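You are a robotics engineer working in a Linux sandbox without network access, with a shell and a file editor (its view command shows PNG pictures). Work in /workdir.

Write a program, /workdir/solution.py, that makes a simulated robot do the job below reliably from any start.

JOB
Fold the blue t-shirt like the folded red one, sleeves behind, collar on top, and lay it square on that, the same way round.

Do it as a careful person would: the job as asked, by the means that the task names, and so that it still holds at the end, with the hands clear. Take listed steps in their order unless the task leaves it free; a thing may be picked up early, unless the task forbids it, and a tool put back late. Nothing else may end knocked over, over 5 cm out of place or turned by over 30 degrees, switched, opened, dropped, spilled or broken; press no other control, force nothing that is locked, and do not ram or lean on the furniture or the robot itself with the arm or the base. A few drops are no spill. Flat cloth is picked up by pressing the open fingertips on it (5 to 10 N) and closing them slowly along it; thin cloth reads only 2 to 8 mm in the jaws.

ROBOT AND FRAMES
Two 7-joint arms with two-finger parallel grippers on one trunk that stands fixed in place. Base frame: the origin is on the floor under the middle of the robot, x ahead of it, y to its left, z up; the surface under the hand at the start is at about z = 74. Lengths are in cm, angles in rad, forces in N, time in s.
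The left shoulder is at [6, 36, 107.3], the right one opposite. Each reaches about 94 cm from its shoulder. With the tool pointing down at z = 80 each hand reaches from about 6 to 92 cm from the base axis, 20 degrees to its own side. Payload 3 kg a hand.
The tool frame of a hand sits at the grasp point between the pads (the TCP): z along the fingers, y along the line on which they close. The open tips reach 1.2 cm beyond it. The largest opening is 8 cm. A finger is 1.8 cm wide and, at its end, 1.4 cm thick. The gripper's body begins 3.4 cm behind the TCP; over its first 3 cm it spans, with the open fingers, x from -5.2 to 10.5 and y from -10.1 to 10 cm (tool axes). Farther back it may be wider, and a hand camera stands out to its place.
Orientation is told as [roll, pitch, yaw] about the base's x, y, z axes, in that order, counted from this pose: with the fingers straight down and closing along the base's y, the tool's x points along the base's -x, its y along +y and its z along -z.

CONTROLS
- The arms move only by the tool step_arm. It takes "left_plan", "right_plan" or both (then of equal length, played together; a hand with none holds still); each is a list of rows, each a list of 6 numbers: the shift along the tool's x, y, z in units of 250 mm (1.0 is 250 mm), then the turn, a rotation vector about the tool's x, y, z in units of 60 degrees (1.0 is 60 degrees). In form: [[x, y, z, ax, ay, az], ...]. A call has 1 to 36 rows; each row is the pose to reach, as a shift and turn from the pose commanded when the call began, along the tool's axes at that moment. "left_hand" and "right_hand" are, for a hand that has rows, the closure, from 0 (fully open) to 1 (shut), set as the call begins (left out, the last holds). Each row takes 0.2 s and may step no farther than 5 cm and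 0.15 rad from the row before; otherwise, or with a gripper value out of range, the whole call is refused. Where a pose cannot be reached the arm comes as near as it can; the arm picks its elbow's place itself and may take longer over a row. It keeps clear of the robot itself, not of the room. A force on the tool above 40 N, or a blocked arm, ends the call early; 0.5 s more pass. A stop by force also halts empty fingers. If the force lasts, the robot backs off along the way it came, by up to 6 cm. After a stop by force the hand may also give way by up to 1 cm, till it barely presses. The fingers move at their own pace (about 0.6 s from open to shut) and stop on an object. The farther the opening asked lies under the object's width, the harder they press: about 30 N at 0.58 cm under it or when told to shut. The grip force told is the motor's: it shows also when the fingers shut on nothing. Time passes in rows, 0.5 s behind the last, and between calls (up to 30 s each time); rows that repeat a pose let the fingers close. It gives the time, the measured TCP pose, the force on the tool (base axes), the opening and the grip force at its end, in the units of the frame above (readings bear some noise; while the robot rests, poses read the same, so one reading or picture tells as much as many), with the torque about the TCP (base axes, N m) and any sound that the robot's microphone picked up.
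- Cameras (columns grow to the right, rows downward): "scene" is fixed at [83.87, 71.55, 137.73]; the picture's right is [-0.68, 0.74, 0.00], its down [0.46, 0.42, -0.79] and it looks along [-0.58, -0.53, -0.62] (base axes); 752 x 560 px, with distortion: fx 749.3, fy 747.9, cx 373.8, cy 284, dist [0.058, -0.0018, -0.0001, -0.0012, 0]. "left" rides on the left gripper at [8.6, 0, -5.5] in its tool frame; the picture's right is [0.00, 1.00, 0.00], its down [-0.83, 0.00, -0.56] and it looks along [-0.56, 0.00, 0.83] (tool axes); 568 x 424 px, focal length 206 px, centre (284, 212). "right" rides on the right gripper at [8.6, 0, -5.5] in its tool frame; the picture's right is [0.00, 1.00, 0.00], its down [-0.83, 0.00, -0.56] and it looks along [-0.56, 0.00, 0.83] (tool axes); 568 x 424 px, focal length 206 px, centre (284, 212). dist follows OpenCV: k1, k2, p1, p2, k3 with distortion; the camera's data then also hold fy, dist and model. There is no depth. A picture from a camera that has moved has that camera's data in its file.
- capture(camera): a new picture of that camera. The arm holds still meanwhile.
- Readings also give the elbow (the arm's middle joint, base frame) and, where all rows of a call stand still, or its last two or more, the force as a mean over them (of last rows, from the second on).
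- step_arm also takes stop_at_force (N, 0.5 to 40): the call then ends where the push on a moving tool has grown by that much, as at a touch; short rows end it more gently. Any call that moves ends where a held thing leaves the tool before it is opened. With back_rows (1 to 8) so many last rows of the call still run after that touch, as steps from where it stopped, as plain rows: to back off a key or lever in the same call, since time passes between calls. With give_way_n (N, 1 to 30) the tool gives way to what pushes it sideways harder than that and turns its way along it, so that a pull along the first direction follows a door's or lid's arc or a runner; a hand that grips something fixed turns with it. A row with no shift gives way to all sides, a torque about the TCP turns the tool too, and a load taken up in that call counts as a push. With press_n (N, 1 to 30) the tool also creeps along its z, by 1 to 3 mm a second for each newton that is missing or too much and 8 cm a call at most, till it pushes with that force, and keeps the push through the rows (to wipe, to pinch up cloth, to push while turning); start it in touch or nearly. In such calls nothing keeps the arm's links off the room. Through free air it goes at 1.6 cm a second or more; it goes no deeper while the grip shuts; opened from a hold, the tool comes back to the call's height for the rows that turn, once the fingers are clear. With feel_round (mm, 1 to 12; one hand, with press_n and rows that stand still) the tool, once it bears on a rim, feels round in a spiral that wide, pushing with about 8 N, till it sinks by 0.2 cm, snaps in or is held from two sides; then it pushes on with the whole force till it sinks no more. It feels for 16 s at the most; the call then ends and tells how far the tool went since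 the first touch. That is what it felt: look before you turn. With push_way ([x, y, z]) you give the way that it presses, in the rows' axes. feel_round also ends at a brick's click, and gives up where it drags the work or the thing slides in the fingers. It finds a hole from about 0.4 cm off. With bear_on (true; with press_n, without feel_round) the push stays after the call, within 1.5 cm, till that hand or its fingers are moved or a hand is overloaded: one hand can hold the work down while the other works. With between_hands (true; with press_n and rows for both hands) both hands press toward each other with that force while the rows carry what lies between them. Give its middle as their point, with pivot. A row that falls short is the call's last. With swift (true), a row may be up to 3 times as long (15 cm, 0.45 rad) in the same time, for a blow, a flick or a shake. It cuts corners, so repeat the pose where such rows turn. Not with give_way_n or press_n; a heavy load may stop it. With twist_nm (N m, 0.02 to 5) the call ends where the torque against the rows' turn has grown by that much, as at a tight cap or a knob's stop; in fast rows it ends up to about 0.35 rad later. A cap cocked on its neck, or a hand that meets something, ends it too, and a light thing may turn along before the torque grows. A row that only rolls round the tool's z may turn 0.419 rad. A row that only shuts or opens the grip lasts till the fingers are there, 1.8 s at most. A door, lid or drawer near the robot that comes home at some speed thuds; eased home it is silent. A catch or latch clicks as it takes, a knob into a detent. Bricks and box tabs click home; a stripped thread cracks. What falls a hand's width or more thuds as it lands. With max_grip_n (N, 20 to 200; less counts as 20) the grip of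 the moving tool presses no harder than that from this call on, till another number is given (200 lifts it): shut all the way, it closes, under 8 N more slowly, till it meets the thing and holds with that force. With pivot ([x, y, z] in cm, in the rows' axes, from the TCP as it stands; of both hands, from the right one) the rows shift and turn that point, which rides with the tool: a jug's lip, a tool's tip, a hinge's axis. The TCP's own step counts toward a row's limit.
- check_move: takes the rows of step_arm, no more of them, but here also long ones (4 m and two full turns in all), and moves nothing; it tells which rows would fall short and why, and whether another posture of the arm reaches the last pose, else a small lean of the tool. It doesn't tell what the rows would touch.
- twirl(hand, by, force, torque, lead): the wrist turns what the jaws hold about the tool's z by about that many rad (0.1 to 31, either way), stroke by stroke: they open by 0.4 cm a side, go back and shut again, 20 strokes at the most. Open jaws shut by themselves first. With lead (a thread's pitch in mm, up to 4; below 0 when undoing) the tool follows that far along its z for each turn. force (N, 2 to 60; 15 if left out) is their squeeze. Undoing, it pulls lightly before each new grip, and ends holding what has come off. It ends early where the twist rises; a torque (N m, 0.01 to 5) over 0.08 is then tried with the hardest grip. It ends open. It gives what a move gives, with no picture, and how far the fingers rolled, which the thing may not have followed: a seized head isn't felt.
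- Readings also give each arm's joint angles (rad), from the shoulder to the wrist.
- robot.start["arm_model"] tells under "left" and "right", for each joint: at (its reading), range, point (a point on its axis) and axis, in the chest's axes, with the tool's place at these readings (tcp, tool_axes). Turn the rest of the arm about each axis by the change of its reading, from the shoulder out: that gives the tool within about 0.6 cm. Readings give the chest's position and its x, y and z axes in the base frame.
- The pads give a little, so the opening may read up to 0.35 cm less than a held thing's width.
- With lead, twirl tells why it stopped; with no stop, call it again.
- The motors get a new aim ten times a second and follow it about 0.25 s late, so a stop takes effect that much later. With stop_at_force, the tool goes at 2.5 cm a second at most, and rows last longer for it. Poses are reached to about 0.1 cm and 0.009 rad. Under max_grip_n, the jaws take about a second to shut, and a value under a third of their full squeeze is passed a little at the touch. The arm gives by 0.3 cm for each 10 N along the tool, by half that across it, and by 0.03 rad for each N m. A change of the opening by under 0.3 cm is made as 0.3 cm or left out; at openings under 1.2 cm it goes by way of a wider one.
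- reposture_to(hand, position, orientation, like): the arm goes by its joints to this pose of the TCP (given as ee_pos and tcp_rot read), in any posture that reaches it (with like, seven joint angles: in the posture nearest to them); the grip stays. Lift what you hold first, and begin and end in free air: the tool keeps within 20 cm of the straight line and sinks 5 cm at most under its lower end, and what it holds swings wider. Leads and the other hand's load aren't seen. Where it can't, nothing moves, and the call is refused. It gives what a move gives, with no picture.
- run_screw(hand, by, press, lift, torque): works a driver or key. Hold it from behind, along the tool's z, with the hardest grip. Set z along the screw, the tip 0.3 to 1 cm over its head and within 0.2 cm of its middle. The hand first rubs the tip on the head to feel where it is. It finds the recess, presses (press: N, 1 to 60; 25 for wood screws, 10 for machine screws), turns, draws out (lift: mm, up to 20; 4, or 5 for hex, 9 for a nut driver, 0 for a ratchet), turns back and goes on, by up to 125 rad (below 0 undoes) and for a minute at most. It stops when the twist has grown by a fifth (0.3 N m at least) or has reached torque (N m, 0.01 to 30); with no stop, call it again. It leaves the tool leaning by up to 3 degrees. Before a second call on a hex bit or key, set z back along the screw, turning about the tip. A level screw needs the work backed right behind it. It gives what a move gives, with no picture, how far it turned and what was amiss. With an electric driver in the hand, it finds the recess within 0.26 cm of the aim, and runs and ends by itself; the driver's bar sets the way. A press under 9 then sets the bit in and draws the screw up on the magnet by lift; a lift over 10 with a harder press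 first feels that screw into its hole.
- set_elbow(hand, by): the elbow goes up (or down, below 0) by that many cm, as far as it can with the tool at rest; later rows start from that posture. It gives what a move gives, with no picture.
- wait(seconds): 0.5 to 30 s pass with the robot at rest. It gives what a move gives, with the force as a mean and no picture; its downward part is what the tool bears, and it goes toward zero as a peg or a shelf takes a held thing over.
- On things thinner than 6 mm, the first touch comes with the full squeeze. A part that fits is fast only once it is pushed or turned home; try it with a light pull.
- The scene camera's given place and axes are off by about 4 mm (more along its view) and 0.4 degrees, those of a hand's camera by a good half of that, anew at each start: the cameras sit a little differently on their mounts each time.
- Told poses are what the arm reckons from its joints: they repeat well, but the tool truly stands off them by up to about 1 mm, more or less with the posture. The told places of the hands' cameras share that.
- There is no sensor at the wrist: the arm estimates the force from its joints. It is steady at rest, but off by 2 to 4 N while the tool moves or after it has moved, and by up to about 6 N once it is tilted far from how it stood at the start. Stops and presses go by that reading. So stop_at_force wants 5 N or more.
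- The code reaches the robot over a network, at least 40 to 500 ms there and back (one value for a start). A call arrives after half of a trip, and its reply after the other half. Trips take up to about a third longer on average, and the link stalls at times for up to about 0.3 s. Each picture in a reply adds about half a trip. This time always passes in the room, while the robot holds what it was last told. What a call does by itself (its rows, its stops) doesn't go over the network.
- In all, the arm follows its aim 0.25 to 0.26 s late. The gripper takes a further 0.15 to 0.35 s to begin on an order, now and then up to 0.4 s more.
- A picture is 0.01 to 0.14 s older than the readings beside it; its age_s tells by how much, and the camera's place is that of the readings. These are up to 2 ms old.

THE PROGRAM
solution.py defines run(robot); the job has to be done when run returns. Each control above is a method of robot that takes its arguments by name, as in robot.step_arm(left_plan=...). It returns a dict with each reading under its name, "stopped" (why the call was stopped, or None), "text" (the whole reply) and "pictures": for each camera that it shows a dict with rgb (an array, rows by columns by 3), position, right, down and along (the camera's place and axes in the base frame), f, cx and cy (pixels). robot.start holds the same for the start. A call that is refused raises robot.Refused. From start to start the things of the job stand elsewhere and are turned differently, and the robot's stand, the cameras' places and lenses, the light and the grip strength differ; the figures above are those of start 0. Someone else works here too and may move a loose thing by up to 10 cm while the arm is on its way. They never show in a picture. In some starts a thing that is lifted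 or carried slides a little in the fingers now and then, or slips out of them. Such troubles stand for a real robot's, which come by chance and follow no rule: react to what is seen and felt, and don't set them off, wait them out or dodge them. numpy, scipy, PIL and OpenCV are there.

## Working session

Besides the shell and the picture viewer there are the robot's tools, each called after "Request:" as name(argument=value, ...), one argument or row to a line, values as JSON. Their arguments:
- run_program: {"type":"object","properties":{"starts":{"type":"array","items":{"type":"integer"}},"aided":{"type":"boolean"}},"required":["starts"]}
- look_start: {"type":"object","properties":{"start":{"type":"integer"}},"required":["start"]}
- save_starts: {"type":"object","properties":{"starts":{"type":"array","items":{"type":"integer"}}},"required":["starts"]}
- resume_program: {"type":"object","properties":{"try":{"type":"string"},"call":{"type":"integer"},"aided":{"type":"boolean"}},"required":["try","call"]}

Start 0 reads:
clock: 0.0
left_ee_pos: [42.61, 52.04, 106.52]
left_tcp_rot: [0.0, 0.0, 0.002]
left_ft_force: [0.0, 0.0, 0.0]
left_torque: [0.0, 0.0, 0.0]
left_width: 8.0
left_grip_force: 0.1
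left_joint angles: [-0.421, -0.445, 0.007, 2.543, 0.003, 1.045, -0.415]
left_elbow: [0.4, 33.41, 139.4]
right_ee_pos: [40.87, 3.76, 104.98]
right_tcp_rot: [0.0, 0.0, 0.002]
right_ft_force: [0.0, 0.0, 0.0]
right_torque: [0.0, 0.0, 0.0]
right_width: 8.0
right_grip_force: 0.1
right_joint angles: [0.766, -0.033, 0.084, 2.166, 0.003, 1.009, 0.848]
right_elbow: [10.69, -30.51, 139.22]
chest position: [-0.0, -0.0, 107.3]
chest axes: [[1.0, 0.0004, 0.0], [-0.0004, 1.0, 0.0], [0.0, 0.0, 1.0]]
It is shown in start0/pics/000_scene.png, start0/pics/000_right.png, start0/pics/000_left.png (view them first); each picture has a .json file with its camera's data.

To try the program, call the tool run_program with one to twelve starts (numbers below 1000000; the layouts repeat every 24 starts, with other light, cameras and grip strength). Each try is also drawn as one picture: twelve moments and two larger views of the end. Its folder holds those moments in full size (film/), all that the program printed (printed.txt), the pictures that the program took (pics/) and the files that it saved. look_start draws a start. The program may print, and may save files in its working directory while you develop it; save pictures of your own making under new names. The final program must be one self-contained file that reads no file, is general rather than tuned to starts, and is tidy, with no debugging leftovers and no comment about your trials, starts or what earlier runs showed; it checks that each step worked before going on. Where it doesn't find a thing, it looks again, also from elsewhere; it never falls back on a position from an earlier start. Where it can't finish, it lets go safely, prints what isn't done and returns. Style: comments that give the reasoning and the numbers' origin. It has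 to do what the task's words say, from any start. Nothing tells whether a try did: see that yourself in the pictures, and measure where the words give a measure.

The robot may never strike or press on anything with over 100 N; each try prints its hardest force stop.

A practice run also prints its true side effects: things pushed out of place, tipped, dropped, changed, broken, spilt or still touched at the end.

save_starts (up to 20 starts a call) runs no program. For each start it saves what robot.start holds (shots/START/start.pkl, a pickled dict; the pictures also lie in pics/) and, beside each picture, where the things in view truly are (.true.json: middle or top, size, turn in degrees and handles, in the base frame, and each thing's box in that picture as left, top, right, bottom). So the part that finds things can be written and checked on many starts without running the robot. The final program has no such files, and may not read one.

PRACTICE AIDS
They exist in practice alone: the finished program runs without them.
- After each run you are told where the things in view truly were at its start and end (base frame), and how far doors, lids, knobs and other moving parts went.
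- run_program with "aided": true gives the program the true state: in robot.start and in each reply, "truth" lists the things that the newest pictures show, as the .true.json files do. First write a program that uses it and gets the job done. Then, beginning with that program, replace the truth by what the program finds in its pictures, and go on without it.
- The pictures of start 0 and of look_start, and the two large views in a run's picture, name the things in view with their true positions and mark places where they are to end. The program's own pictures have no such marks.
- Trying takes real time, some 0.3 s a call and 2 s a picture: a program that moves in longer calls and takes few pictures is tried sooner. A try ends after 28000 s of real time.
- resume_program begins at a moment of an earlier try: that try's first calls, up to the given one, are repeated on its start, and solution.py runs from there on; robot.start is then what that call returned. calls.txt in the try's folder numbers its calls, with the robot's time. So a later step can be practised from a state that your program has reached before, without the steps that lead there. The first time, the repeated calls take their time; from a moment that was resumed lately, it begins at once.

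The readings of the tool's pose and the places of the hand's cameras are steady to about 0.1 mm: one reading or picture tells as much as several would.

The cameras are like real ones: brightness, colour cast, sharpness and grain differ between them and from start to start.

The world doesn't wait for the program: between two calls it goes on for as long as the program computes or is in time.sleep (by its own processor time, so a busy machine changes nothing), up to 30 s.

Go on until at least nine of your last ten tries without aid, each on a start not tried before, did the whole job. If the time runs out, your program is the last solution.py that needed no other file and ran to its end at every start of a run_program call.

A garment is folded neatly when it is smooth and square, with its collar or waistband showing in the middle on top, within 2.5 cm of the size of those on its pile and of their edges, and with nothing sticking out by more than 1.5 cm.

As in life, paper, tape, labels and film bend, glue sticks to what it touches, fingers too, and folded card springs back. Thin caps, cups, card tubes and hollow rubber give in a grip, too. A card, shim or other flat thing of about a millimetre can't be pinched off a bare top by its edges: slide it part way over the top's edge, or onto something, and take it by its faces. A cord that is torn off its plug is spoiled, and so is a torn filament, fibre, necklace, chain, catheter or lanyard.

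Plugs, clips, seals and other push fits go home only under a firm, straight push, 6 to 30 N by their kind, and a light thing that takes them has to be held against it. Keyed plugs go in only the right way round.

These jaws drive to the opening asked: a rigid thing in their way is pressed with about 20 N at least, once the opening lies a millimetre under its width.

```bash
cd /workdir; ls -laR . | head -50; cat start0/pics/*.json; nproc; free -g; python3 -V
```

```text
.:
total 16
drwxr-xr-x  4 agent agent 4096 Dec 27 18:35 .
drwxr-xr-x 22 root  root  4096 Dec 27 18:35 ..
drwxr-xr-x  2 agent agent 4096 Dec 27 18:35 pics
drwxr-xr-x  3 agent agent 4096 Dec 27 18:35 start0

./pics:
total 8
drwxr-xr-x 2 agent agent 4096 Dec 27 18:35 .
drwxr-xr-x 4 agent agent 4096 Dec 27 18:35 ..

./start0:
total 12
drwxr-xr-x 3 agent agent 4096 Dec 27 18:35 .
drwxr-xr-x 4 agent agent 4096 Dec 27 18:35 ..
drwxr-xr-x 2 agent agent 4096 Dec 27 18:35 pics

./start0/pics:
total 1116
drwxr-xr-x 2 agent agent   4096 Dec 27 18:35 .
drwxr-xr-x 3 agent agent   4096 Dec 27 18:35 ..
-rw-r--r-- 1 agent agent    193 Jan  1  1970 000_left.json
-rw-r--r-- 1 agent agent 290731 Jan  1  1970 000_left.png
-rw-r--r-- 1 agent agent    190 Jan  1  1970 000_right.json
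-rw-r--r-- 1 agent agent 231849 Jan  1  1970 000_right.png
-rw-r--r-- 1 agent agent    275 Jan  1  1970 000_scene.json
-rw-r--r-- 1 agent agent 594159 Jan  1  1970 000_scene.png
{"position": [34.07, 52.11, 112.02], "right": [-0.0011, 1.0, -0.0002], "down": [0.8268, 0.001, 0.5625], "along": [0.5625, 0.0005, -0.8268], "f": 206.4, "cx": 284.0, "cy": 212.0, "age_s": 0.053}{"position": [32.4, 3.74, 110.42], "right": [-0.0008, 1.0, 0.0001], "down": [0.8265, 0.0005, 0.5629], "along": [0.5629, 0.0005, -0.8265], "f": 206.4, "cx": 284.0, "cy": 212.0, "age_s": 0.02}{"position": [83.87, 71.55, 137.73], "right": [-0.6778, 0.7353, 0.0], "down": [0.4553, 0.4198, -0.7852], "along": [-0.5773, -0.5322, -0.6193], "f": 749.3, "cx": 373.8, "cy": 284.0, "fy": 747.9, "dist": [0.058, -0.0018, -0.0001, -0.0012, 0], "model": "radial", "age_s": 0.037}2
               total        used        free      shared  buff/cache   available
Mem:               3           0           3           0           0           3
Swap:              0           0           0
Python 3.13.15
```

View /workdir/start0/pics/000_scene.png

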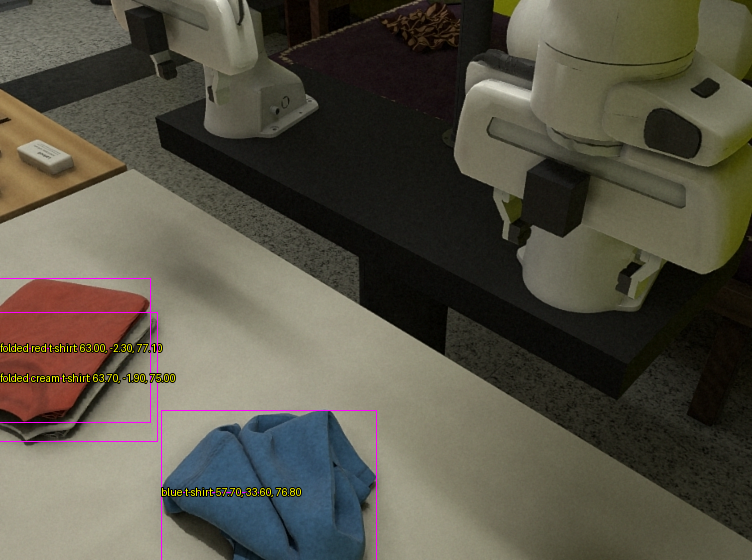

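View /workdir/start0/pics/000_right.png

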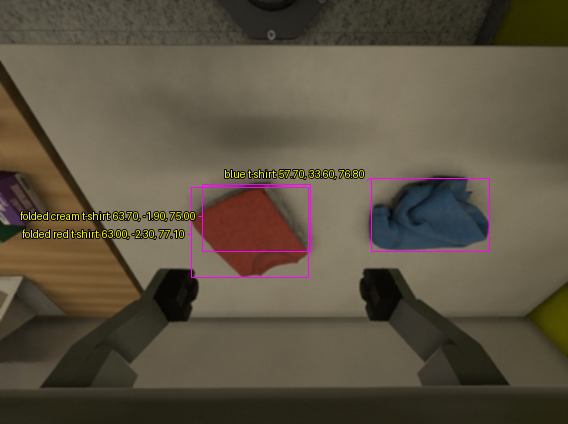

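View /workdir/start0/pics/000_left.png

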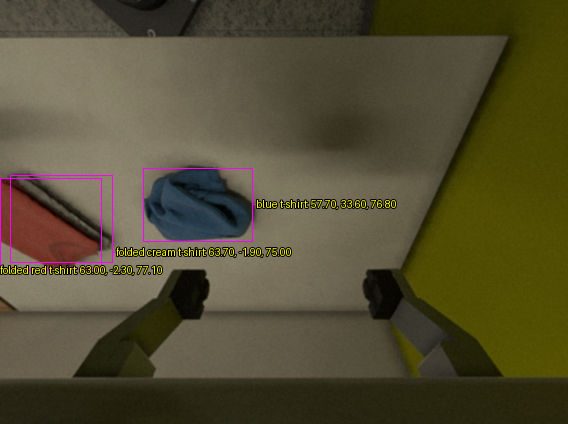

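Request:
save_starts(
  starts=[0,1,2,3,4,5,6,7,8,9,10,11],
)

```text
shots/0: start.pkl, pics/000_scene.true.json, pics/000_right.true.json, pics/000_left.true.json
shots/1: start.pkl, pics/000_scene.true.json, pics/000_right.true.json, pics/000_left.true.json
shots/2: start.pkl, pics/000_scene.true.json, pics/000_right.true.json, pics/000_left.true.json
shots/3: start.pkl, pics/000_scene.true.json, pics/000_right.true.json, pics/000_left.true.json
shots/4: start.pkl, pics/000_scene.true.json, pics/000_right.true.json, pics/000_left.true.json
shots/5: start.pkl, pics/000_scene.true.json, pics/000_right.true.json, pics/000_left.true.json
shots/6: start.pkl, pics/000_scene.true.json, pics/000_right.true.json, pics/000_left.true.json
shots/7: start.pkl, pics/000_scene.true.json, pics/000_right.true.json, pics/000_left.true.json
shots/8: start.pkl, pics/000_scene.true.json, pics/000_right.true.json, pics/000_left.true.json
shots/9: start.pkl, pics/000_scene.true.json, pics/000_right.true.json, pics/000_left.true.json
shots/10: start.pkl, pics/000_scene.true.json, pics/000_right.true.json, pics/000_left.true.json
shots/11: start.pkl, pics/000_scene.true.json, pics/000_right.true.json, pics/000_left.true.json
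```

Request:
look_start(
  start=1,
)

```text
clock: 0.0
left_ee_pos: [49.04, 35.66, 102.14]
left_tcp_rot: [0.002, -0.001, 0.0]
left_ft_force: [0.0, 0.0, 0.0]
left_torque: [0.0, 0.0, 0.0]
left_width: 8.0
left_grip_force: 0.1
left_joint angles: [0.019, -0.29, -0.01, 2.524, -0.007, 0.908, 0.014]
left_elbow: [4.82, 36.11, 139.91]
right_ee_pos: [59.64, -15.0, 108.5]
right_tcp_rot: [0.002, 0.0, 0.002]
right_ft_force: [0.0, 0.0, 0.0]
right_torque: [0.0, 0.0, 0.0]
right_width: 8.0
right_grip_force: 0.0
right_joint angles: [0.29, 0.075, 0.086, 1.939, -0.005, 1.127, 0.375]
right_elbow: [15.9, -32.29, 138.2]
chest position: [0.01, -0.01, 107.29]
chest axes: [[1.0, 0.0004, 0.0], [-0.0004, 1.0, 0.0], [0.0, 0.0, 1.0]]
pictures: runs/002_start1/pics/000_scene.png, runs/002_start1/pics/000_right.png, runs/002_start1/pics/000_left.png
```

Request:
save_starts(
  starts=[12,13,14,15,16,17,18,19,20,21,22,23],
)

```text
shots/12: start.pkl, pics/000_scene.true.json, pics/000_right.true.json, pics/000_left.true.json
shots/13: start.pkl, pics/000_scene.true.json, pics/000_right.true.json, pics/000_left.true.json
shots/14: start.pkl, pics/000_scene.true.json, pics/000_right.true.json, pics/000_left.true.json
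shots/15: start.pkl, pics/000_scene.true.json, pics/000_right.true.json, pics/000_left.true.json
shots/16: start.pkl, pics/000_scene.true.json, pics/000_right.true.json, pics/000_left.true.json
shots/17: start.pkl, pics/000_scene.true.json, pics/000_right.true.json, pics/000_left.true.json
shots/18: start.pkl, pics/000_scene.true.json, pics/000_right.true.json, pics/000_left.true.json
shots/19: start.pkl, pics/000_scene.true.json, pics/000_right.true.json, pics/000_left.true.json
shots/20: start.pkl, pics/000_scene.true.json, pics/000_right.true.json, pics/000_left.true.json
shots/21: start.pkl, pics/000_scene.true.json, pics/000_right.true.json, pics/000_left.true.json
shots/22: start.pkl, pics/000_scene.true.json, pics/000_right.true.json, pics/000_left.true.json
shots/23: start.pkl, pics/000_scene.true.json, pics/000_right.true.json, pics/000_left.true.json
```

```bash
cd /workdir; cat shots/0/pics/*.true.json; python3 -c "
import pickle
s=pickle.load(open('shots/0/start.pkl','rb'))
for k,v in s.items():
    if k=='pictures':
        for c,p in v.items(): print(c,{a:(b.shape if hasattr(b,'shape') else b) for a,b in p.items()})
    else: print(k,repr(v))
"; pip list 2>/dev/null; which gcc g++ cc clang rustc
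```

```text
{"time_s": 0.0, "things": [{"name": "blue t-shirt", "centre": [57.7, 33.6, 76.8], "corners": [[49.2, 38.7, 74.7], [55.8, 22.6, 75.2], [66.0, 26.1, 74.1], [59.2, 45.2, 76.3]], "top_z": 81.1, "own_corners": [[53.0, 31.4, 74.2], [56.1, 36.7, 74.2], [52.7, 39.4, 75.0], [57.9, 26.7, 74.1]], "lies_open": 0.2, "neck": [63.9, 34.5, 75.5], "box": [143, 168, 252, 241]}, {"name": "folded red t-shirt", "centre": [63.0, -2.3, 77.1], "size": [18.9, 22.9, 2.1], "yaw": -63.0, "tilt": 0, "foot_top_z": [76.1, 78.2], "box": [0, 178, 101, 269]}, {"name": "folded cream t-shirt", "centre": [63.7, -1.9, 75.0], "size": [18.9, 22.9, 2.1], "yaw": -65.0, "tilt": 0, "foot_top_z": [73.8, 76.2], "box": [10, 175, 112, 262]}]}{"time_s": 0.0, "things": [{"name": "blue t-shirt", "centre": [57.7, 33.6, 76.8], "corners": [[49.2, 38.7, 74.7], [55.8, 22.6, 75.2], [66.0, 26.1, 74.1], [59.2, 45.2, 76.3]], "top_z": 81.1, "own_corners": [[53.0, 31.4, 74.2], [56.1, 36.7, 74.2], [52.7, 39.4, 75.0], [57.9, 26.7, 74.1]], "lies_open": 0.2, "neck": [63.9, 34.5, 75.5], "box": [371, 178, 489, 251]}, {"name": "folded red t-shirt", "centre": [63.0, -2.3, 77.1], "size": [18.9, 22.9, 2.1], "yaw": -63.0, "tilt": 0, "foot_top_z": [76.1, 78.2], "box": [191, 187, 308, 277]}, {"name": "folded cream t-shirt", "centre": [63.7, -1.9, 75.0], "size": [18.9, 22.9, 2.1], "yaw": -65.0, "tilt": 0, "foot_top_z": [73.8, 76.2], "box": [202, 184, 310, 251]}]}{"time_s": 0.0, "things": [{"name": "blue t-shirt", "centre": [57.7, 33.6, 76.8], "corners": [[49.2, 38.7, 74.7], [55.8, 22.6, 75.2], [66.0, 26.1, 74.1], [59.2, 45.2, 76.3]], "top_z": 81.1, "own_corners": [[53.0, 31.4, 74.2], [56.1, 36.7, 74.2], [52.7, 39.4, 75.0], [57.9, 26.7, 74.1]], "lies_open": 0.2, "neck": [63.9, 34.5, 75.5], "box": [161, 410, 376, 571]}, {"name": "folded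 red t-shirt", "centre": [63.0, -2.3, 77.1], "size": [18.9, 22.9, 2.1], "yaw": -63.0, "tilt": 0, "foot_top_z": [76.1, 78.2], "box": [-14, 278, 150, 422]}, {"name": "folded cream t-shirt", "centre": [63.7, -1.9, 75.0], "size": [18.9, 22.9, 2.1], "yaw": -65.0, "tilt": 0, "foot_top_z": [73.8, 76.2], "box": [-14, 312, 157, 441]}]}stopped None
text 'clock: 0.0\nleft_ee_pos: [42.61, 52.04, 106.52]\nleft_tcp_rot: [0.0, 0.0, 0.002]\nleft_ft_force: [0.0, 0.0, 0.0]\nleft_torque: [0.0, 0.0, 0.0]\nleft_width: 8.0\nleft_grip_force: 0.1\nleft_joint angles: [-0.421, -0.445, 0.007, 2.543, 0.003, 1.045, -0.415]\nleft_elbow: [0.4, 33.41, 139.4]\nright_ee_pos: [40.87, 3.76, 104.98]\nright_tcp_rot: [0.0, 0.0, 0.002]\nright_ft_force: [0.0, 0.0, 0.0]\nright_torque: [0.0, 0.0, 0.0]\nright_width: 8.0\nright_grip_force: 0.1\nright_joint angles: [0.766, -0.033, 0.084, 2.166, 0.003, 1.009, 0.848]\nright_elbow: [10.69, -30.51, 139.22]\nchest position: [-0.0, -0.0, 107.3]\nchest axes: [[1.0, 0.0004, 0.0], [-0.0004, 1.0, 0.0], [0.0, 0.0, 1.0]]'
clock 0.0
left_ee_pos [42.61, 52.04, 106.52]
left_tcp_rot [0.0, 0.0, 0.002]
left_ft_force [0.0, 0.0, 0.0]
left_torque [0.0, 0.0, 0.0]
left_width 8.0
left_grip_force 0.1
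left_joint angles [-0.421, -0.445, 0.007, 2.543, 0.003, 1.045, -0.415]
left_elbow [0.4, 33.41, 139.4]
right_ee_pos [40.87, 3.76, 104.98]
right_tcp_rot [0.0, 0.0, 0.002]
right_ft_force [0.0, 0.0, 0.0]
right_torque [0.0, 0.0, 0.0]
right_width 8.0
right_grip_force 0.1
right_joint angles [0.766, -0.033, 0.084, 2.166, 0.003, 1.009, 0.848]
right_elbow [10.69, -30.51, 139.22]
chest position [-0.0, -0.0, 107.3]
chest axes [[1.0, 0.0004, 0.0], [-0.0004, 1.0, 0.0], [0.0, 0.0, 1.0]]
scene {'position': (3,), 'right': (3,), 'down': (3,), 'along': (3,), 'f': 749.3, 'cx': 373.8, 'cy': 284.0, 'fy': 747.9, 'dist': (5,), 'model': 'radial', 'age_s': 0.037, 'rgb': (560, 752, 3)}
right {'position': (3,), 'right': (3,), 'down': (3,), 'along': (3,), 'f': 206.4, 'cx': 284.0, 'cy': 212.0, 'age_s': 0.02, 'rgb': (424, 568, 3)}
left {'position': (3,), 'right': (3,), 'down': (3,), 'along': (3,), 'f': 206.4, 'cx': 284.0, 'cy': 212.0, 'age_s': 0.053, 'rgb': (424, 568, 3)}
arm_model {'left': {'at': [-0.4201, -0.44541, 0.00698, 2.54242, 0.00332, 1.04493, -0.41486], 'range': [[-2.86234, 2.86234], [-1.72788, 1.72788], [-2.86234, 2.86234], [0.10472, 3.03687], [-2.86234, 2.86234], [-0.57596, 3.12414], [-3.64774, 2.07694]], 'point': [[6.0, 36.0, 0.0], [6.0, 36.0, 0.0], [-6.43, 30.45, 28.52], [0.39, 33.43, 32.07], [34.57, 48.48, 19.92], [34.57, 48.48, 19.92], [42.62, 52.03, 9.22]], 'axis': [[0.0, 0.0, -1.0], [-0.4078, 0.9131, 0.0], [0.3934, 0.1757, -0.9024], [-0.402, 0.9156, 0.003], [-0.7912, -0.349, 0.5022], [-0.4036, 0.9149, 0.0001], [0.0003, 0.0001, 1.0]], 'slides': [False, False, False, False, False, False, False], 'tcp': [42.62, 52.03, -0.78], 'tool_axes': [[-1.0, -0.0006, 0.0003], [-0.0006, 1.0, -0.0001], [-0.0003, -0.0001, -1.0]]}, 'right': {'at': [0.7662, -0.03386, 0.08343, 2.16683, 0.00332, 1.00863,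 0.84736], 'range': [[-2.86234, 2.86234], [-1.72788, 1.72788], [-2.86234, 2.86234], [0.10472, 3.03687], [-2.86234, 2.86234], [-0.57596, 3.12414], [-3.64774, 2.07694]], 'point': [[6.0, -36.0, 0.0], [6.0, -36.0, 0.0], [5.23, -36.74, 31.58], [10.67, -30.55, 31.86], [35.05, -2.87, 18.37], [35.05, -2.87, 18.37], [40.88, 3.73, 7.67]], 'axis': [[0.0, 0.0, 1.0], [-0.6934, 0.7205, 0.0], [-0.0245, -0.0235, 0.9994], [-0.751, 0.6603, -0.0028], [0.5598, 0.6345, -0.533], [-0.7499, 0.6616, 0.0], [0.0001, 0.0, -1.0]], 'slides': [False, False, False, False, False, False, False], 'tcp': [40.88, 3.73, -2.33], 'tool_axes': [[-1.0, -0.0005, -0.0001], [-0.0005, 1.0, 0.0], [0.0001, 0.0, -1.0]]}}which: no gcc in (/usr/local/sbin:/usr/local/bin:/usr/sbin:/usr/bin:/sbin:/bin)
which: no g++ in (/usr/local/sbin:/usr/local/bin:/usr/sbin:/usr/bin:/sbin:/bin)
which: no cc in (/usr/local/sbin:/usr/local/bin:/usr/sbin:/usr/bin:/sbin:/bin)
which: no clang in (/usr/local/sbin:/usr/local/bin:/usr/sbin:/usr/bin:/sbin:/bin)
which: no rustc in (/usr/local/sbin:/usr/local/bin:/usr/sbin:/usr/bin:/sbin:/bin)
```

```bash
cd /workdir; python3 -c "
import numpy,scipy,cv2,PIL;print(numpy.__version__,scipy.__version__,cv2.__version__,PIL.__version__)
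import importlib.metadata as m
print([d.name for d in m.distributions()])
"
python3 - <<'E'
import pickle,json,numpy as np,cv2
ims=[];ims2=[]
for i in range(24):
    s=pickle.load(open(f'shots/{i}/start.pkl','rb'))
    th={}
    for c in ('scene','left','right'):
        for t in json.load(open(f'shots/{i}/pics/000_{c}.true.json'))['things']: th[t['name']]=t
    print(i,s['left_ee_pos'],s['right_ee_pos'],s['chest position'],np.round(s['pictures']['scene']['position']))
    for n,t in th.items():
        print('    ',n,{k:v for k,v in t.items() if k in('centre','size','yaw','lies_open','neck','top_z','foot_top_z')})
    r=[cv2.resize(s['pictures'][c]['rgb'],(400,300),interpolation=cv2.INTER_AREA) for c in('scene','left','right')]
    im=np.hstack(r); cv2.putText(im,str(i),(5,25),0,1,(255,255,0),2); ims.append(im)
for k in range(4):
    cv2.imwrite(f'/tmp/m{k}.png',np.vstack(ims[6*k:6*k+6])[...,::-1])
E
```

```text
2.3.5 1.16.1 4.12.0 12.3.0
['opencv-python-headless', 'PyOpenGL', 'scipy', 'pillow', 'fsspec', 'numpy', 'absl-py', 'glfw', 'mujoco', 'etils', 'typing_extensions', 'importlib_resources', 'zipp']
0 [42.61, 52.04, 106.52] [40.87, 3.76, 104.98] [-0.0, -0.0, 107.3] [ 84.  72. 138.]
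     blue t-shirt {'centre': [57.7, 33.6, 76.8], 'top_z': 81.1, 'lies_open': 0.2, 'neck': [63.9, 34.5, 75.5]}
     folded red t-shirt {'centre': [63.0, -2.3, 77.1], 'size': [18.9, 22.9, 2.1], 'yaw': -63.0, 'foot_top_z': [76.1, 78.2]}
     folded cream t-shirt {'centre': [63.7, -1.9, 75.0], 'size': [18.9, 22.9, 2.1], 'yaw': -65.0, 'foot_top_z': [73.8, 76.2]}
1 [49.04, 35.66, 102.14] [59.64, -15.0, 108.5] [0.01, -0.01, 107.29] [ 33. -51. 139.]
     blue t-shirt {'centre': [60.5, 14.6, 76.8], 'top_z': 81.1, 'lies_open': 0.2, 'neck': [65.8, 17.9, 75.5]}
     folded red t-shirt {'centre': [63.4, -27.6, 77.1], 'size': [18.9, 22.9, 2.1], 'yaw': -103.0, 'foot_top_z': [76.1, 78.2]}
     folded cream t-shirt {'centre': [64.3, -27.7, 75.0], 'size': [18.9, 22.9, 2.1], 'yaw': -105.0, 'foot_top_z': [73.8, 76.2]}
2 [48.1, 33.62, 100.76] [60.25, -11.67, 108.53] [0.01, 0.01, 107.29] [ 35. -53. 132.]
     blue t-shirt {'centre': [61.5, 13.4, 76.8], 'top_z': 81.1, 'lies_open': 0.2, 'neck': [67.7, 13.9, 75.5]}
     folded red t-shirt {'centre': [65.1, -17.5, 77.1], 'size': [18.9, 22.9, 2.1], 'yaw': -119.0, 'foot_top_z': [76.1, 78.2]}
     folded cream t-shirt {'centre': [66.0, -17.2, 75.0], 'size': [18.9, 22.9, 2.1], 'yaw': -122.0, 'foot_top_z': [73.8, 76.2]}
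3 [55.87, 26.9, 103.35] [56.97, -27.71, 110.48] [-0.01, -0.02, 107.32] [ 95.  38. 147.]
     blue t-shirt {'centre': [63.0, 0.7, 76.8], 'top_z': 81.1, 'lies_open': 0.21, 'neck': [67.9, 4.5, 75.5]}
     folded red t-shirt {'centre': [58.6, -35.4, 77.1], 'size': [18.9, 22.9, 2.1], 'yaw': -109.0, 'foot_top_z': [76.1, 78.2]}
     folded cream t-shirt {'centre': [59.5, -35.1, 75.0], 'size': [18.9, 22.9, 2.1], 'yaw': -112.0, 'foot_top_z': [73.8, 76.2]}
4 [48.96, 17.1, 109.37] [46.42, -23.48, 100.11] [0.0, 0.01, 107.3] [ 97.  13. 149.]
     blue t-shirt {'centre': [68.9, -3.3, 76.8], 'top_z': 81.1, 'lies_open': 0.21, 'neck': [75.0, -1.9, 75.5]}
     folded red t-shirt {'centre': [60.8, -30.1, 77.1], 'size': [18.9, 22.9, 2.1], 'yaw': -68.0, 'foot_top_z': [76.1, 78.2]}
     folded cream t-shirt {'centre': [61.6, -29.3, 75.0], 'size': [18.9, 22.9, 2.1], 'yaw': -71.0, 'foot_top_z': [73.8, 76.2]}
5 [63.98, 27.41, 105.14] [63.61, -13.02, 100.15] [-0.0, 0.01, 107.3] [ 97.  -5. 148.]
     blue t-shirt {'centre': [69.5, 9.6, 76.8], 'top_z': 81.1, 'lies_open': 0.2, 'neck': [75.0, 12.4, 75.5]}
     folded red t-shirt {'centre': [73.7, -31.2, 77.1], 'size': [18.9, 22.9, 2.1], 'yaw': -88.0, 'foot_top_z': [76.1, 78.2]}
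     folded cream t-shirt {'centre': [74.7, -30.7, 75.0], 'size': [18.9, 22.9, 2.1], 'yaw': -90.0, 'foot_top_z': [73.8, 76.2]}
6 [46.92, 24.65, 100.51] [60.87, -30.06, 101.53] [-0.02, -0.01, 107.3] [ 83. -51. 141.]
     blue t-shirt {'centre': [60.2, 5.6, 76.8], 'top_z': 81.1, 'lies_open': 0.2, 'neck': [65.5, 8.9, 75.5]}
     folded red t-shirt {'centre': [59.9, -25.6, 77.1], 'size': [18.9, 22.9, 2.1], 'yaw': -91.0, 'foot_top_z': [76.1, 78.2]}
     folded cream t-shirt {'centre': [60.9, -25.4, 75.0], 'size': [18.9, 22.9, 2.1], 'yaw': -94.0, 'foot_top_z': [73.8, 76.2]}
7 [51.25, 22.99, 110.01] [49.28, -16.6, 105.66] [0.01, -0.01, 107.28] [ 97. -28. 140.]
     blue t-shirt {'centre': [66.7, -0.3, 76.8], 'top_z': 81.1, 'lies_open': 0.2, 'neck': [72.3, 2.4, 75.5]}
     folded red t-shirt {'centre': [65.9, -38.1, 77.1], 'size': [18.9, 22.9, 2.1], 'yaw': -88.0, 'foot_top_z': [76.1, 78.2]}
     folded cream t-shirt {'centre': [66.9, -37.6, 75.0], 'size': [18.9, 22.9, 2.1], 'yaw': -90.0, 'foot_top_z': [73.8, 76.2]}
8 [46.71, 38.78, 109.2] [64.75, -14.03, 108.57] [0.01, 0.0, 107.32] [ 88. -49. 132.]
     blue t-shirt {'centre': [68.9, 18.3, 76.8], 'top_z': 81.1, 'lies_open': 0.2, 'neck': [74.2, 21.7, 75.5]}
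     folded red t-shirt {'centre': [63.1, -24.1, 77.1], 'size': [18.9, 22.9, 2.1], 'yaw': -75.0, 'foot_top_z': [76.1, 78.2]}
     folded cream t-shirt {'centre': [64.1, -22.9, 75.0], 'size': [18.9, 22.9, 2.1], 'yaw': -77.0, 'foot_top_z': [73.8, 76.2]}
9 [56.09, 32.46, 101.94] [55.04, -22.16, 106.21] [-0.02, -0.01, 107.3] [ 98. -42. 132.]
     blue t-shirt {'centre': [65.0, 3.7, 76.8], 'top_z': 81.1, 'lies_open': 0.2, 'neck': [71.2, 3.7, 75.5]}
     folded red t-shirt {'centre': [68.3, -34.3, 77.1], 'size': [18.9, 22.9, 2.1], 'yaw': -64.0, 'foot_top_z': [76.1, 78.2]}
     folded cream t-shirt {'centre': [69.0, -33.8, 75.0], 'size': [18.9, 22.9, 2.1], 'yaw': -66.0, 'foot_top_z': [73.8, 76.2]}
10 [54.89, 29.71, 110.67] [63.1, -18.5, 100.58] [0.0, 0.02, 107.3] [ 90. -20. 152.]
     blue t-shirt {'centre': [66.2, 1.9, 76.8], 'top_z': 81.1, 'lies_open': 0.2, 'neck': [72.4, 3.0, 75.5]}
     folded red t-shirt {'centre': [53.5, -25.6, 77.1], 'size': [18.9, 22.9, 2.1], 'yaw': -63.0, 'foot_top_z': [76.1, 78.2]}
     folded cream t-shirt {'centre': [54.2, -25.1, 75.0], 'size': [18.9, 22.9, 2.1], 'yaw': -65.0, 'foot_top_z': [73.8, 76.2]}
11 [59.5, 30.99, 108.64] [63.88, -20.43, 102.71] [0.02, 0.01, 107.29] [ 90. -81. 151.]
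     blue t-shirt {'centre': [64.8, 3.3, 76.8], 'top_z': 81.1, 'lies_open': 0.2, 'neck': [69.1, 7.8, 75.5]}
     folded red t-shirt {'centre': [64.7, -31.8, 77.1], 'size': [18.9, 22.9, 2.1], 'yaw': -116.0, 'foot_top_z': [76.1, 78.2]}
     folded cream t-shirt {'centre': [65.6, -31.4, 75.0], 'size': [18.9, 22.9, 2.1], 'yaw': -119.0, 'foot_top_z': [73.8, 76.2]}
12 [48.3, 19.12, 101.18] [48.5, -18.64, 100.49] [-0.01, -0.0, 107.3] [ 73. -35. 147.]
     blue t-shirt {'centre': [66.1, -3.4, 76.8], 'top_z': 81.1, 'lies_open': 0.2, 'neck': [72.1, -1.5, 75.5]}
     folded red t-shirt {'centre': [74.7, -28.1, 77.1], 'size': [18.9, 22.9, 2.1], 'yaw': -113.0, 'foot_top_z': [76.1, 78.2]}
     folded cream t-shirt {'centre': [75.6, -27.7, 75.0], 'size': [18.9, 22.9, 2.1], 'yaw': -115.0, 'foot_top_z': [73.8, 76.2]}
13 [59.75, 25.71, 100.99] [59.59, -23.39, 110.73] [0.0, -0.0, 107.31] [ 86. -35. 151.]
     blue t-shirt {'centre': [68.0, 6.3, 76.8], 'top_z': 81.1, 'lies_open': 0.2, 'neck': [73.3, 9.6, 75.5]}
     folded red t-shirt {'centre': [57.7, -33.5, 77.1], 'size': [18.9, 22.9, 2.1], 'yaw': -59.0, 'foot_top_z': [76.1, 78.2]}
     folded cream t-shirt {'centre': [58.3, -33.0, 75.0], 'size': [18.9, 22.9, 2.1], 'yaw': -62.0, 'foot_top_z': [73.8, 76.2]}
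14 [57.14, 29.86, 100.99] [60.2, -18.14, 106.75] [0.01, -0.02, 107.3] [ 24. -49. 131.]
     blue t-shirt {'centre': [63.8, 2.0, 76.8], 'top_z': 81.1, 'lies_open': 0.2, 'neck': [70.0, 3.0, 75.5]}
     folded red t-shirt {'centre': [74.1, -27.8, 77.1], 'size': [18.9, 22.9, 2.1], 'yaw': -82.0, 'foot_top_z': [76.1, 78.2]}
     folded cream t-shirt {'centre': [75.3, -26.8, 75.0], 'size': [18.9, 22.9, 2.1], 'yaw': -85.0, 'foot_top_z': [73.8, 76.2]}
15 [59.49, 34.68, 109.55] [62.14, -18.46, 108.55] [-0.0, -0.0, 107.32] [ 88.  41. 153.]
     blue t-shirt {'centre': [66.2, 9.2, 76.8], 'top_z': 81.1, 'lies_open': 0.2, 'neck': [70.4, 13.9, 75.5]}
     folded red t-shirt {'centre': [55.9, -23.1, 77.1], 'size': [18.9, 22.9, 2.1], 'yaw': -64.0, 'foot_top_z': [76.1, 78.2]}
     folded cream t-shirt {'centre': [56.6, -22.6, 75.0], 'size': [18.9, 22.9, 2.1], 'yaw': -66.0, 'foot_top_z': [73.8, 76.2]}
16 [47.4, 32.76, 109.33] [62.33, -23.34, 110.57] [0.0, -0.0, 107.31] [ 40. -57. 144.]
     blue t-shirt {'centre': [56.6, 3.8, 76.8], 'top_z': 81.1, 'lies_open': 0.2, 'neck': [62.6, 5.7, 75.5]}
     folded red t-shirt {'centre': [61.4, -25.4, 77.1], 'size': [18.9, 22.9, 2.1], 'yaw': -91.0, 'foot_top_z': [76.1, 78.2]}
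     folded cream t-shirt {'centre': [62.4, -25.2, 75.0], 'size': [18.9, 22.9, 2.1], 'yaw': -93.0, 'foot_top_z': [73.8, 76.2]}
17 [45.15, 24.47, 108.94] [61.51, -24.55, 107.47] [-0.01, 0.0, 107.3] [ 26. -64. 131.]
     blue t-shirt {'centre': [56.9, -2.7, 76.8], 'top_z': 81.1, 'lies_open': 0.2, 'neck': [62.2, 0.5, 75.5]}
     folded red t-shirt {'centre': [57.1, -27.9, 77.1], 'size': [18.9, 22.9, 2.1], 'yaw': -90.0, 'foot_top_z': [76.1, 78.2]}
     folded cream t-shirt {'centre': [58.1, -27.6, 75.0], 'size': [18.9, 22.9, 2.1], 'yaw': -93.0, 'foot_top_z': [73.8, 76.2]}
18 [51.46, 19.3, 109.87] [57.52, -18.17, 100.69] [-0.02, -0.01, 107.29] [ 81. -31. 150.]
     blue t-shirt {'centre': [68.0, 3.1, 76.8], 'top_z': 81.1, 'lies_open': 0.2, 'neck': [74.2, 3.7, 75.5]}
     folded red t-shirt {'centre': [71.6, -36.1, 77.1], 'size': [18.9, 22.9, 2.1], 'yaw': -103.0, 'foot_top_z': [76.1, 78.2]}
     folded cream t-shirt {'centre': [72.6, -36.1, 75.0], 'size': [18.9, 22.9, 2.1], 'yaw': -106.0, 'foot_top_z': [73.8, 76.2]}
19 [59.34, 24.03, 109.12] [54.34, -18.65, 103.04] [-0.01, -0.0, 107.3] [ 86.  21. 154.]
     blue t-shirt {'centre': [60.0, -2.8, 76.8], 'top_z': 81.1, 'lies_open': 0.2, 'neck': [65.6, -0.1, 75.5]}
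     folded red t-shirt {'centre': [49.9, -36.1, 77.1], 'size': [18.9, 22.9, 2.1], 'yaw': -79.0, 'foot_top_z': [76.1, 78.2]}
     folded cream t-shirt {'centre': [51.0, -34.9, 75.0], 'size': [18.9, 22.9, 2.1], 'yaw': -82.0, 'foot_top_z': [73.8, 76.2]}
20 [46.88, 26.05, 103.56] [47.92, -21.69, 103.9] [0.0, -0.01, 107.29] [ 80.  41. 148.]
     blue t-shirt {'centre': [67.3, 4.5, 76.8], 'top_z': 81.1, 'lies_open': 0.2, 'neck': [73.5, 5.4, 75.6]}
     folded red t-shirt {'centre': [74.9, -25.9, 77.1], 'size': [18.9, 22.9, 2.1], 'yaw': -94.0, 'foot_top_z': [76.1, 78.2]}
     folded cream t-shirt {'centre': [75.9, -25.9, 75.0], 'size': [18.9, 22.9, 2.1], 'yaw': -96.0, 'foot_top_z': [73.8, 76.2]}
21 [50.87, 27.56, 105.64] [62.28, -21.87, 103.86] [-0.01, -0.0, 107.3] [ 88. -34. 146.]
     blue t-shirt {'centre': [64.7, 4.1, 76.8], 'top_z': 81.1, 'lies_open': 0.2, 'neck': [70.8, 5.7, 75.5]}
     folded red t-shirt {'centre': [69.5, -20.1, 77.1], 'size': [18.9, 22.9, 2.1], 'yaw': -110.0, 'foot_top_z': [76.1, 78.2]}
     folded cream t-shirt {'centre': [70.4, -19.9, 75.0], 'size': [18.9, 22.9, 2.1], 'yaw': -112.0, 'foot_top_z': [73.8, 76.2]}
22 [57.89, 26.36, 109.51] [63.05, -23.31, 108.37] [0.0, 0.01, 107.3] [ 46. -61. 137.]
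     blue t-shirt {'centre': [61.9, -2.4, 76.8], 'top_z': 81.1, 'lies_open': 0.2, 'neck': [68.0, -1.1, 75.5]}
     folded red t-shirt {'centre': [50.1, -32.8, 77.1], 'size': [18.9, 22.9, 2.1], 'yaw': -89.0, 'foot_top_z': [76.1, 78.2]}
     folded cream t-shirt {'centre': [51.1, -32.4, 75.0], 'size': [18.9, 22.9, 2.1], 'yaw': -91.0, 'foot_top_z': [73.8, 76.2]}
23 [60.62, 30.27, 105.45] [63.43, -14.13, 99.87] [-0.01, -0.0, 107.3] [102.  12. 150.]
     blue t-shirt {'centre': [72.4, 11.4, 76.8], 'top_z': 81.1, 'lies_open': 0.2, 'neck': [78.6, 11.7, 75.5]}
     folded red t-shirt {'centre': [78.7, -26.4, 77.1], 'size': [18.9, 22.9, 2.1], 'yaw': -87.0, 'foot_top_z': [76.1, 78.2]}
     folded cream t-shirt {'centre': [79.8, -25.8, 75.0], 'size': [18.9, 22.9, 2.1], 'yaw': -89.0, 'foot_top_z': [73.8, 76.2]}
```

View /tmp/m0.png

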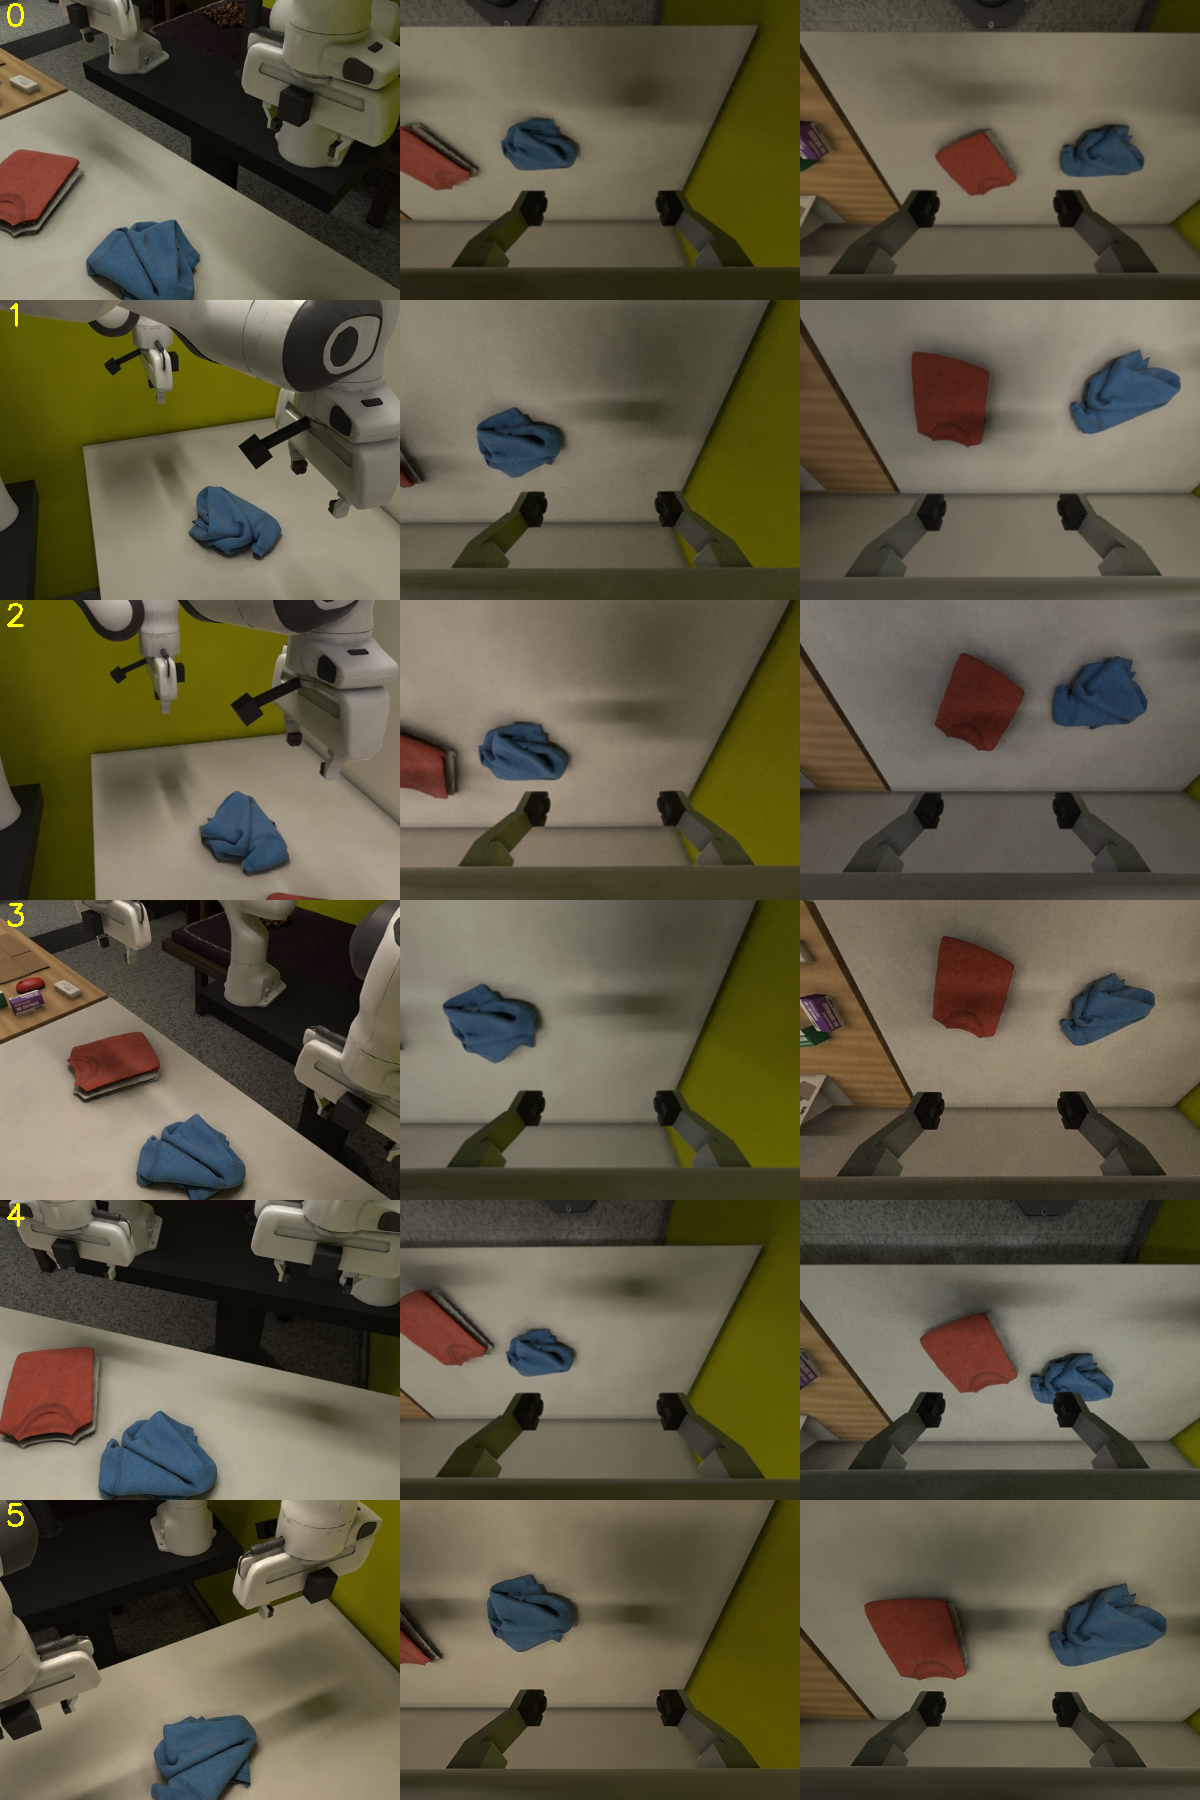

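View /tmp/m1.png

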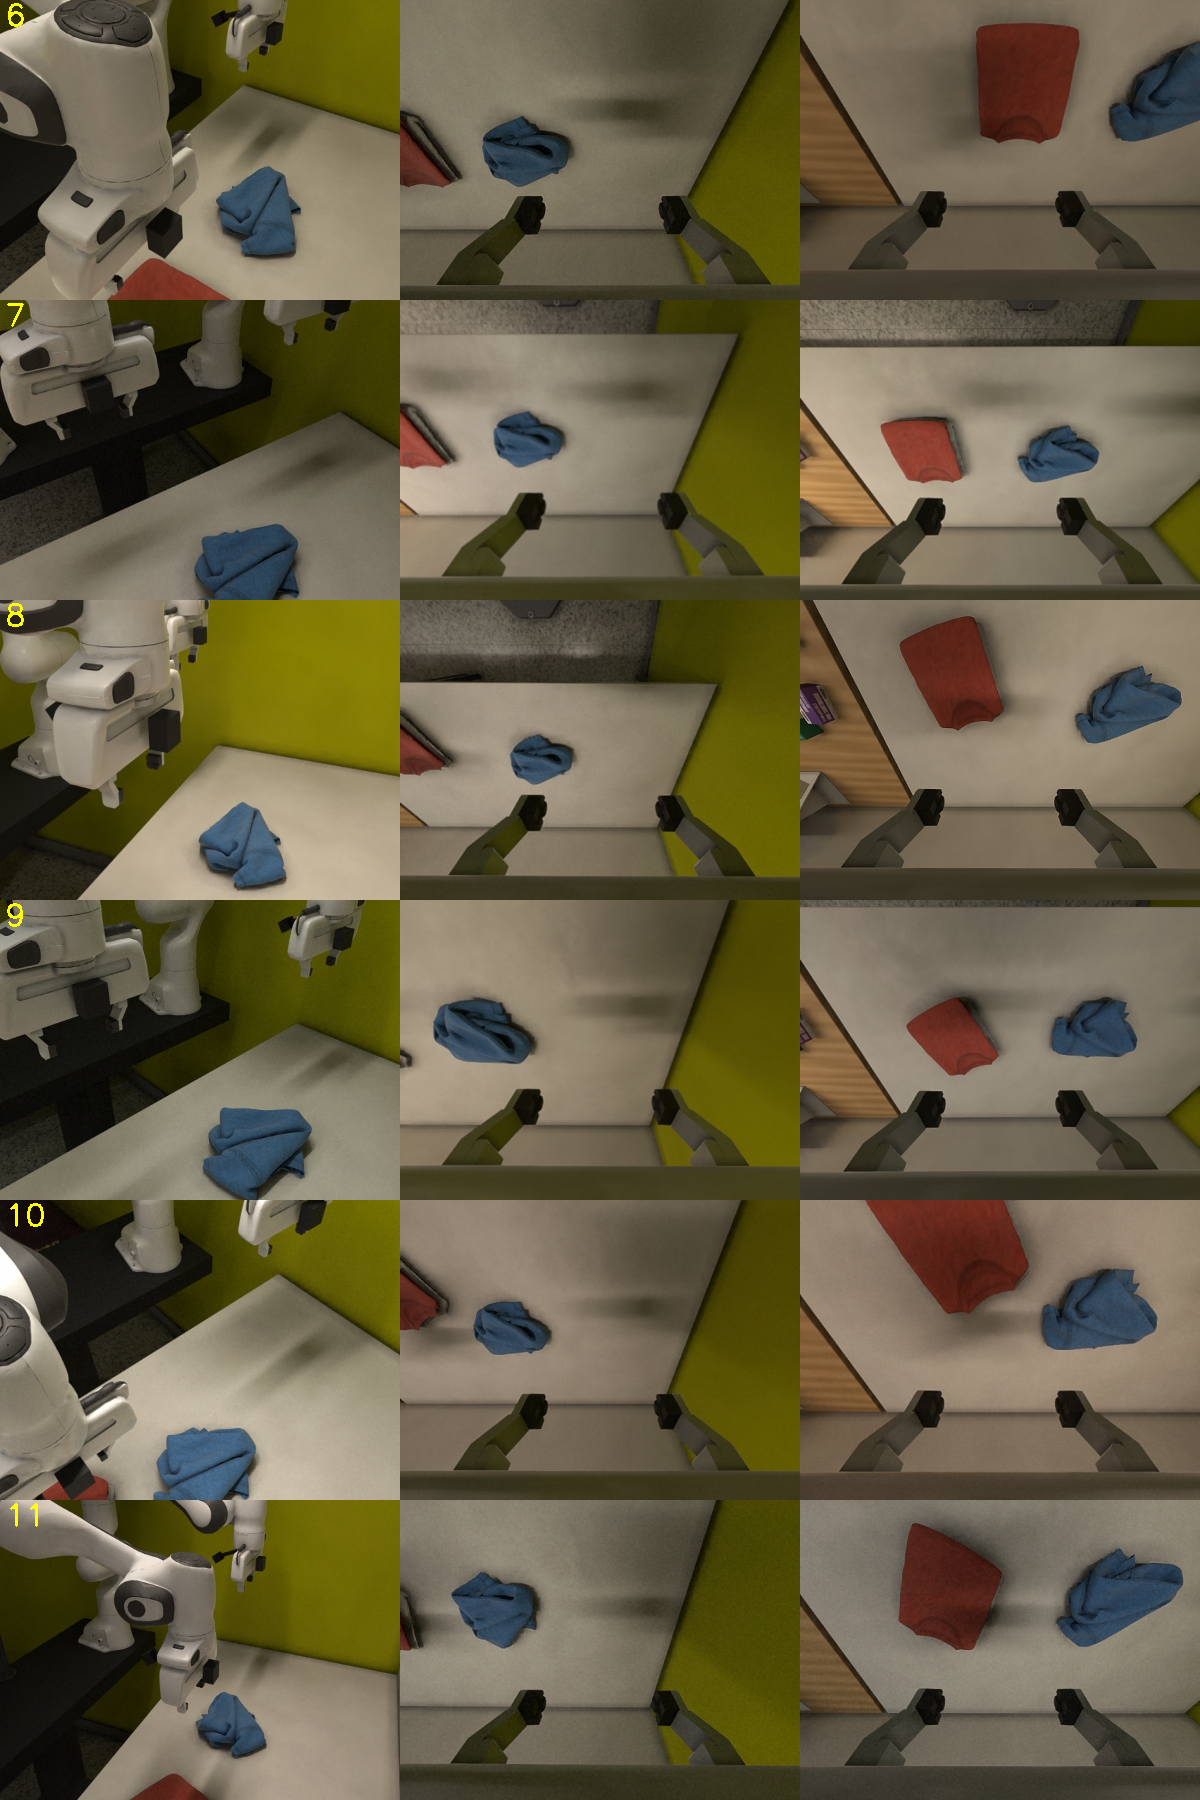

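```bash
mkdir -p /workdir/dev; cd /workdir; cat > dev/vis.py <<'E'
import numpy as np, cv2
def project(p, P):
    P=np.asarray(P,float); d=P-np.asarray(p['position'])
    x=d@np.asarray(p['right']); y=d@np.asarray(p['down']); z=d@np.asarray(p['along'])
    zz=np.where(z>1e-3,z,1e-3)
    x=x/zz;y=y/zz
    if 'dist' in p:
        k1,k2,p1,p2,k3=p['dist']; r2=np.minimum(x*x+y*y,4)
        g=1+k1*r2+k2*r2**2+k3*r2**3
        x,y=x*g+2*p1*x*y+p2*(r2+2*x*x), y*g+p1*(r2+2*y*y)+2*p2*x*y
    u=p['f']*x+p['cx']; v=p.get('fy',p['f'])*y+p['cy']
    return np.stack([np.where(z>1e-3,u,-1e4),v],-1)
def ortho(p,z=74.,x0=10,x1=110,y0=-80,y1=90,s=5):
    # picture rows: x from far (top) to near; cols: y from left to right
    xs=x1-(np.arange(int((x1-x0)*s))+.5)/s; ys=y1-(np.arange(int((y1-y0)*s))+.5)/s
    X,Y=np.meshgrid(xs,ys,indexing='ij')
    uv=project(p,np.stack([X,Y,np.full_like(X,z)],-1)).astype(np.float32)
    return cv2.remap(p['rgb'],uv[...,0],uv[...,1],cv2.INTER_CUBIC)
def grid(im,x0=10,x1=110,y0=-80,y1=90,s=5,step=10):
    im=im.copy()
    for x in range(int(np.ceil(x0/step))*step,int(x1)+1,step):
        r=int((x1-x)*s); cv2.line(im,(0,r),(12,r),(255,255,0),1); cv2.putText(im,str(x),(14,r+4),0,.4,(255,255,0),1)
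        for y in range(int(np.ceil(y0/step))*step,int(y1)+1,step):
            cv2.circle(im,(int((y1-y)*s),r),1,(255,255,0),-1)
    for y in range(int(np.ceil(y0/step))*step,int(y1)+1,step):
        c=int((y1-y)*s); cv2.putText(im,str(y),(c-8,12),0,.4,(255,255,0),1)
    return im
E
python3 - <<'E'
import sys; sys.path.insert(0,'dev')
from vis import *
import pickle
rows=[]
for i in (0,4,7,8):
    s=pickle.load(open(f'shots/{i}/start.pkl','rb'))
    rows.append(np.hstack([grid(ortho(s['pictures'][c],s=4),s=4) for c in('left','right')]))
cv2.imwrite('/tmp/a.png',np.vstack(rows)[...,::-1])
E
```

```text
(no output)
```

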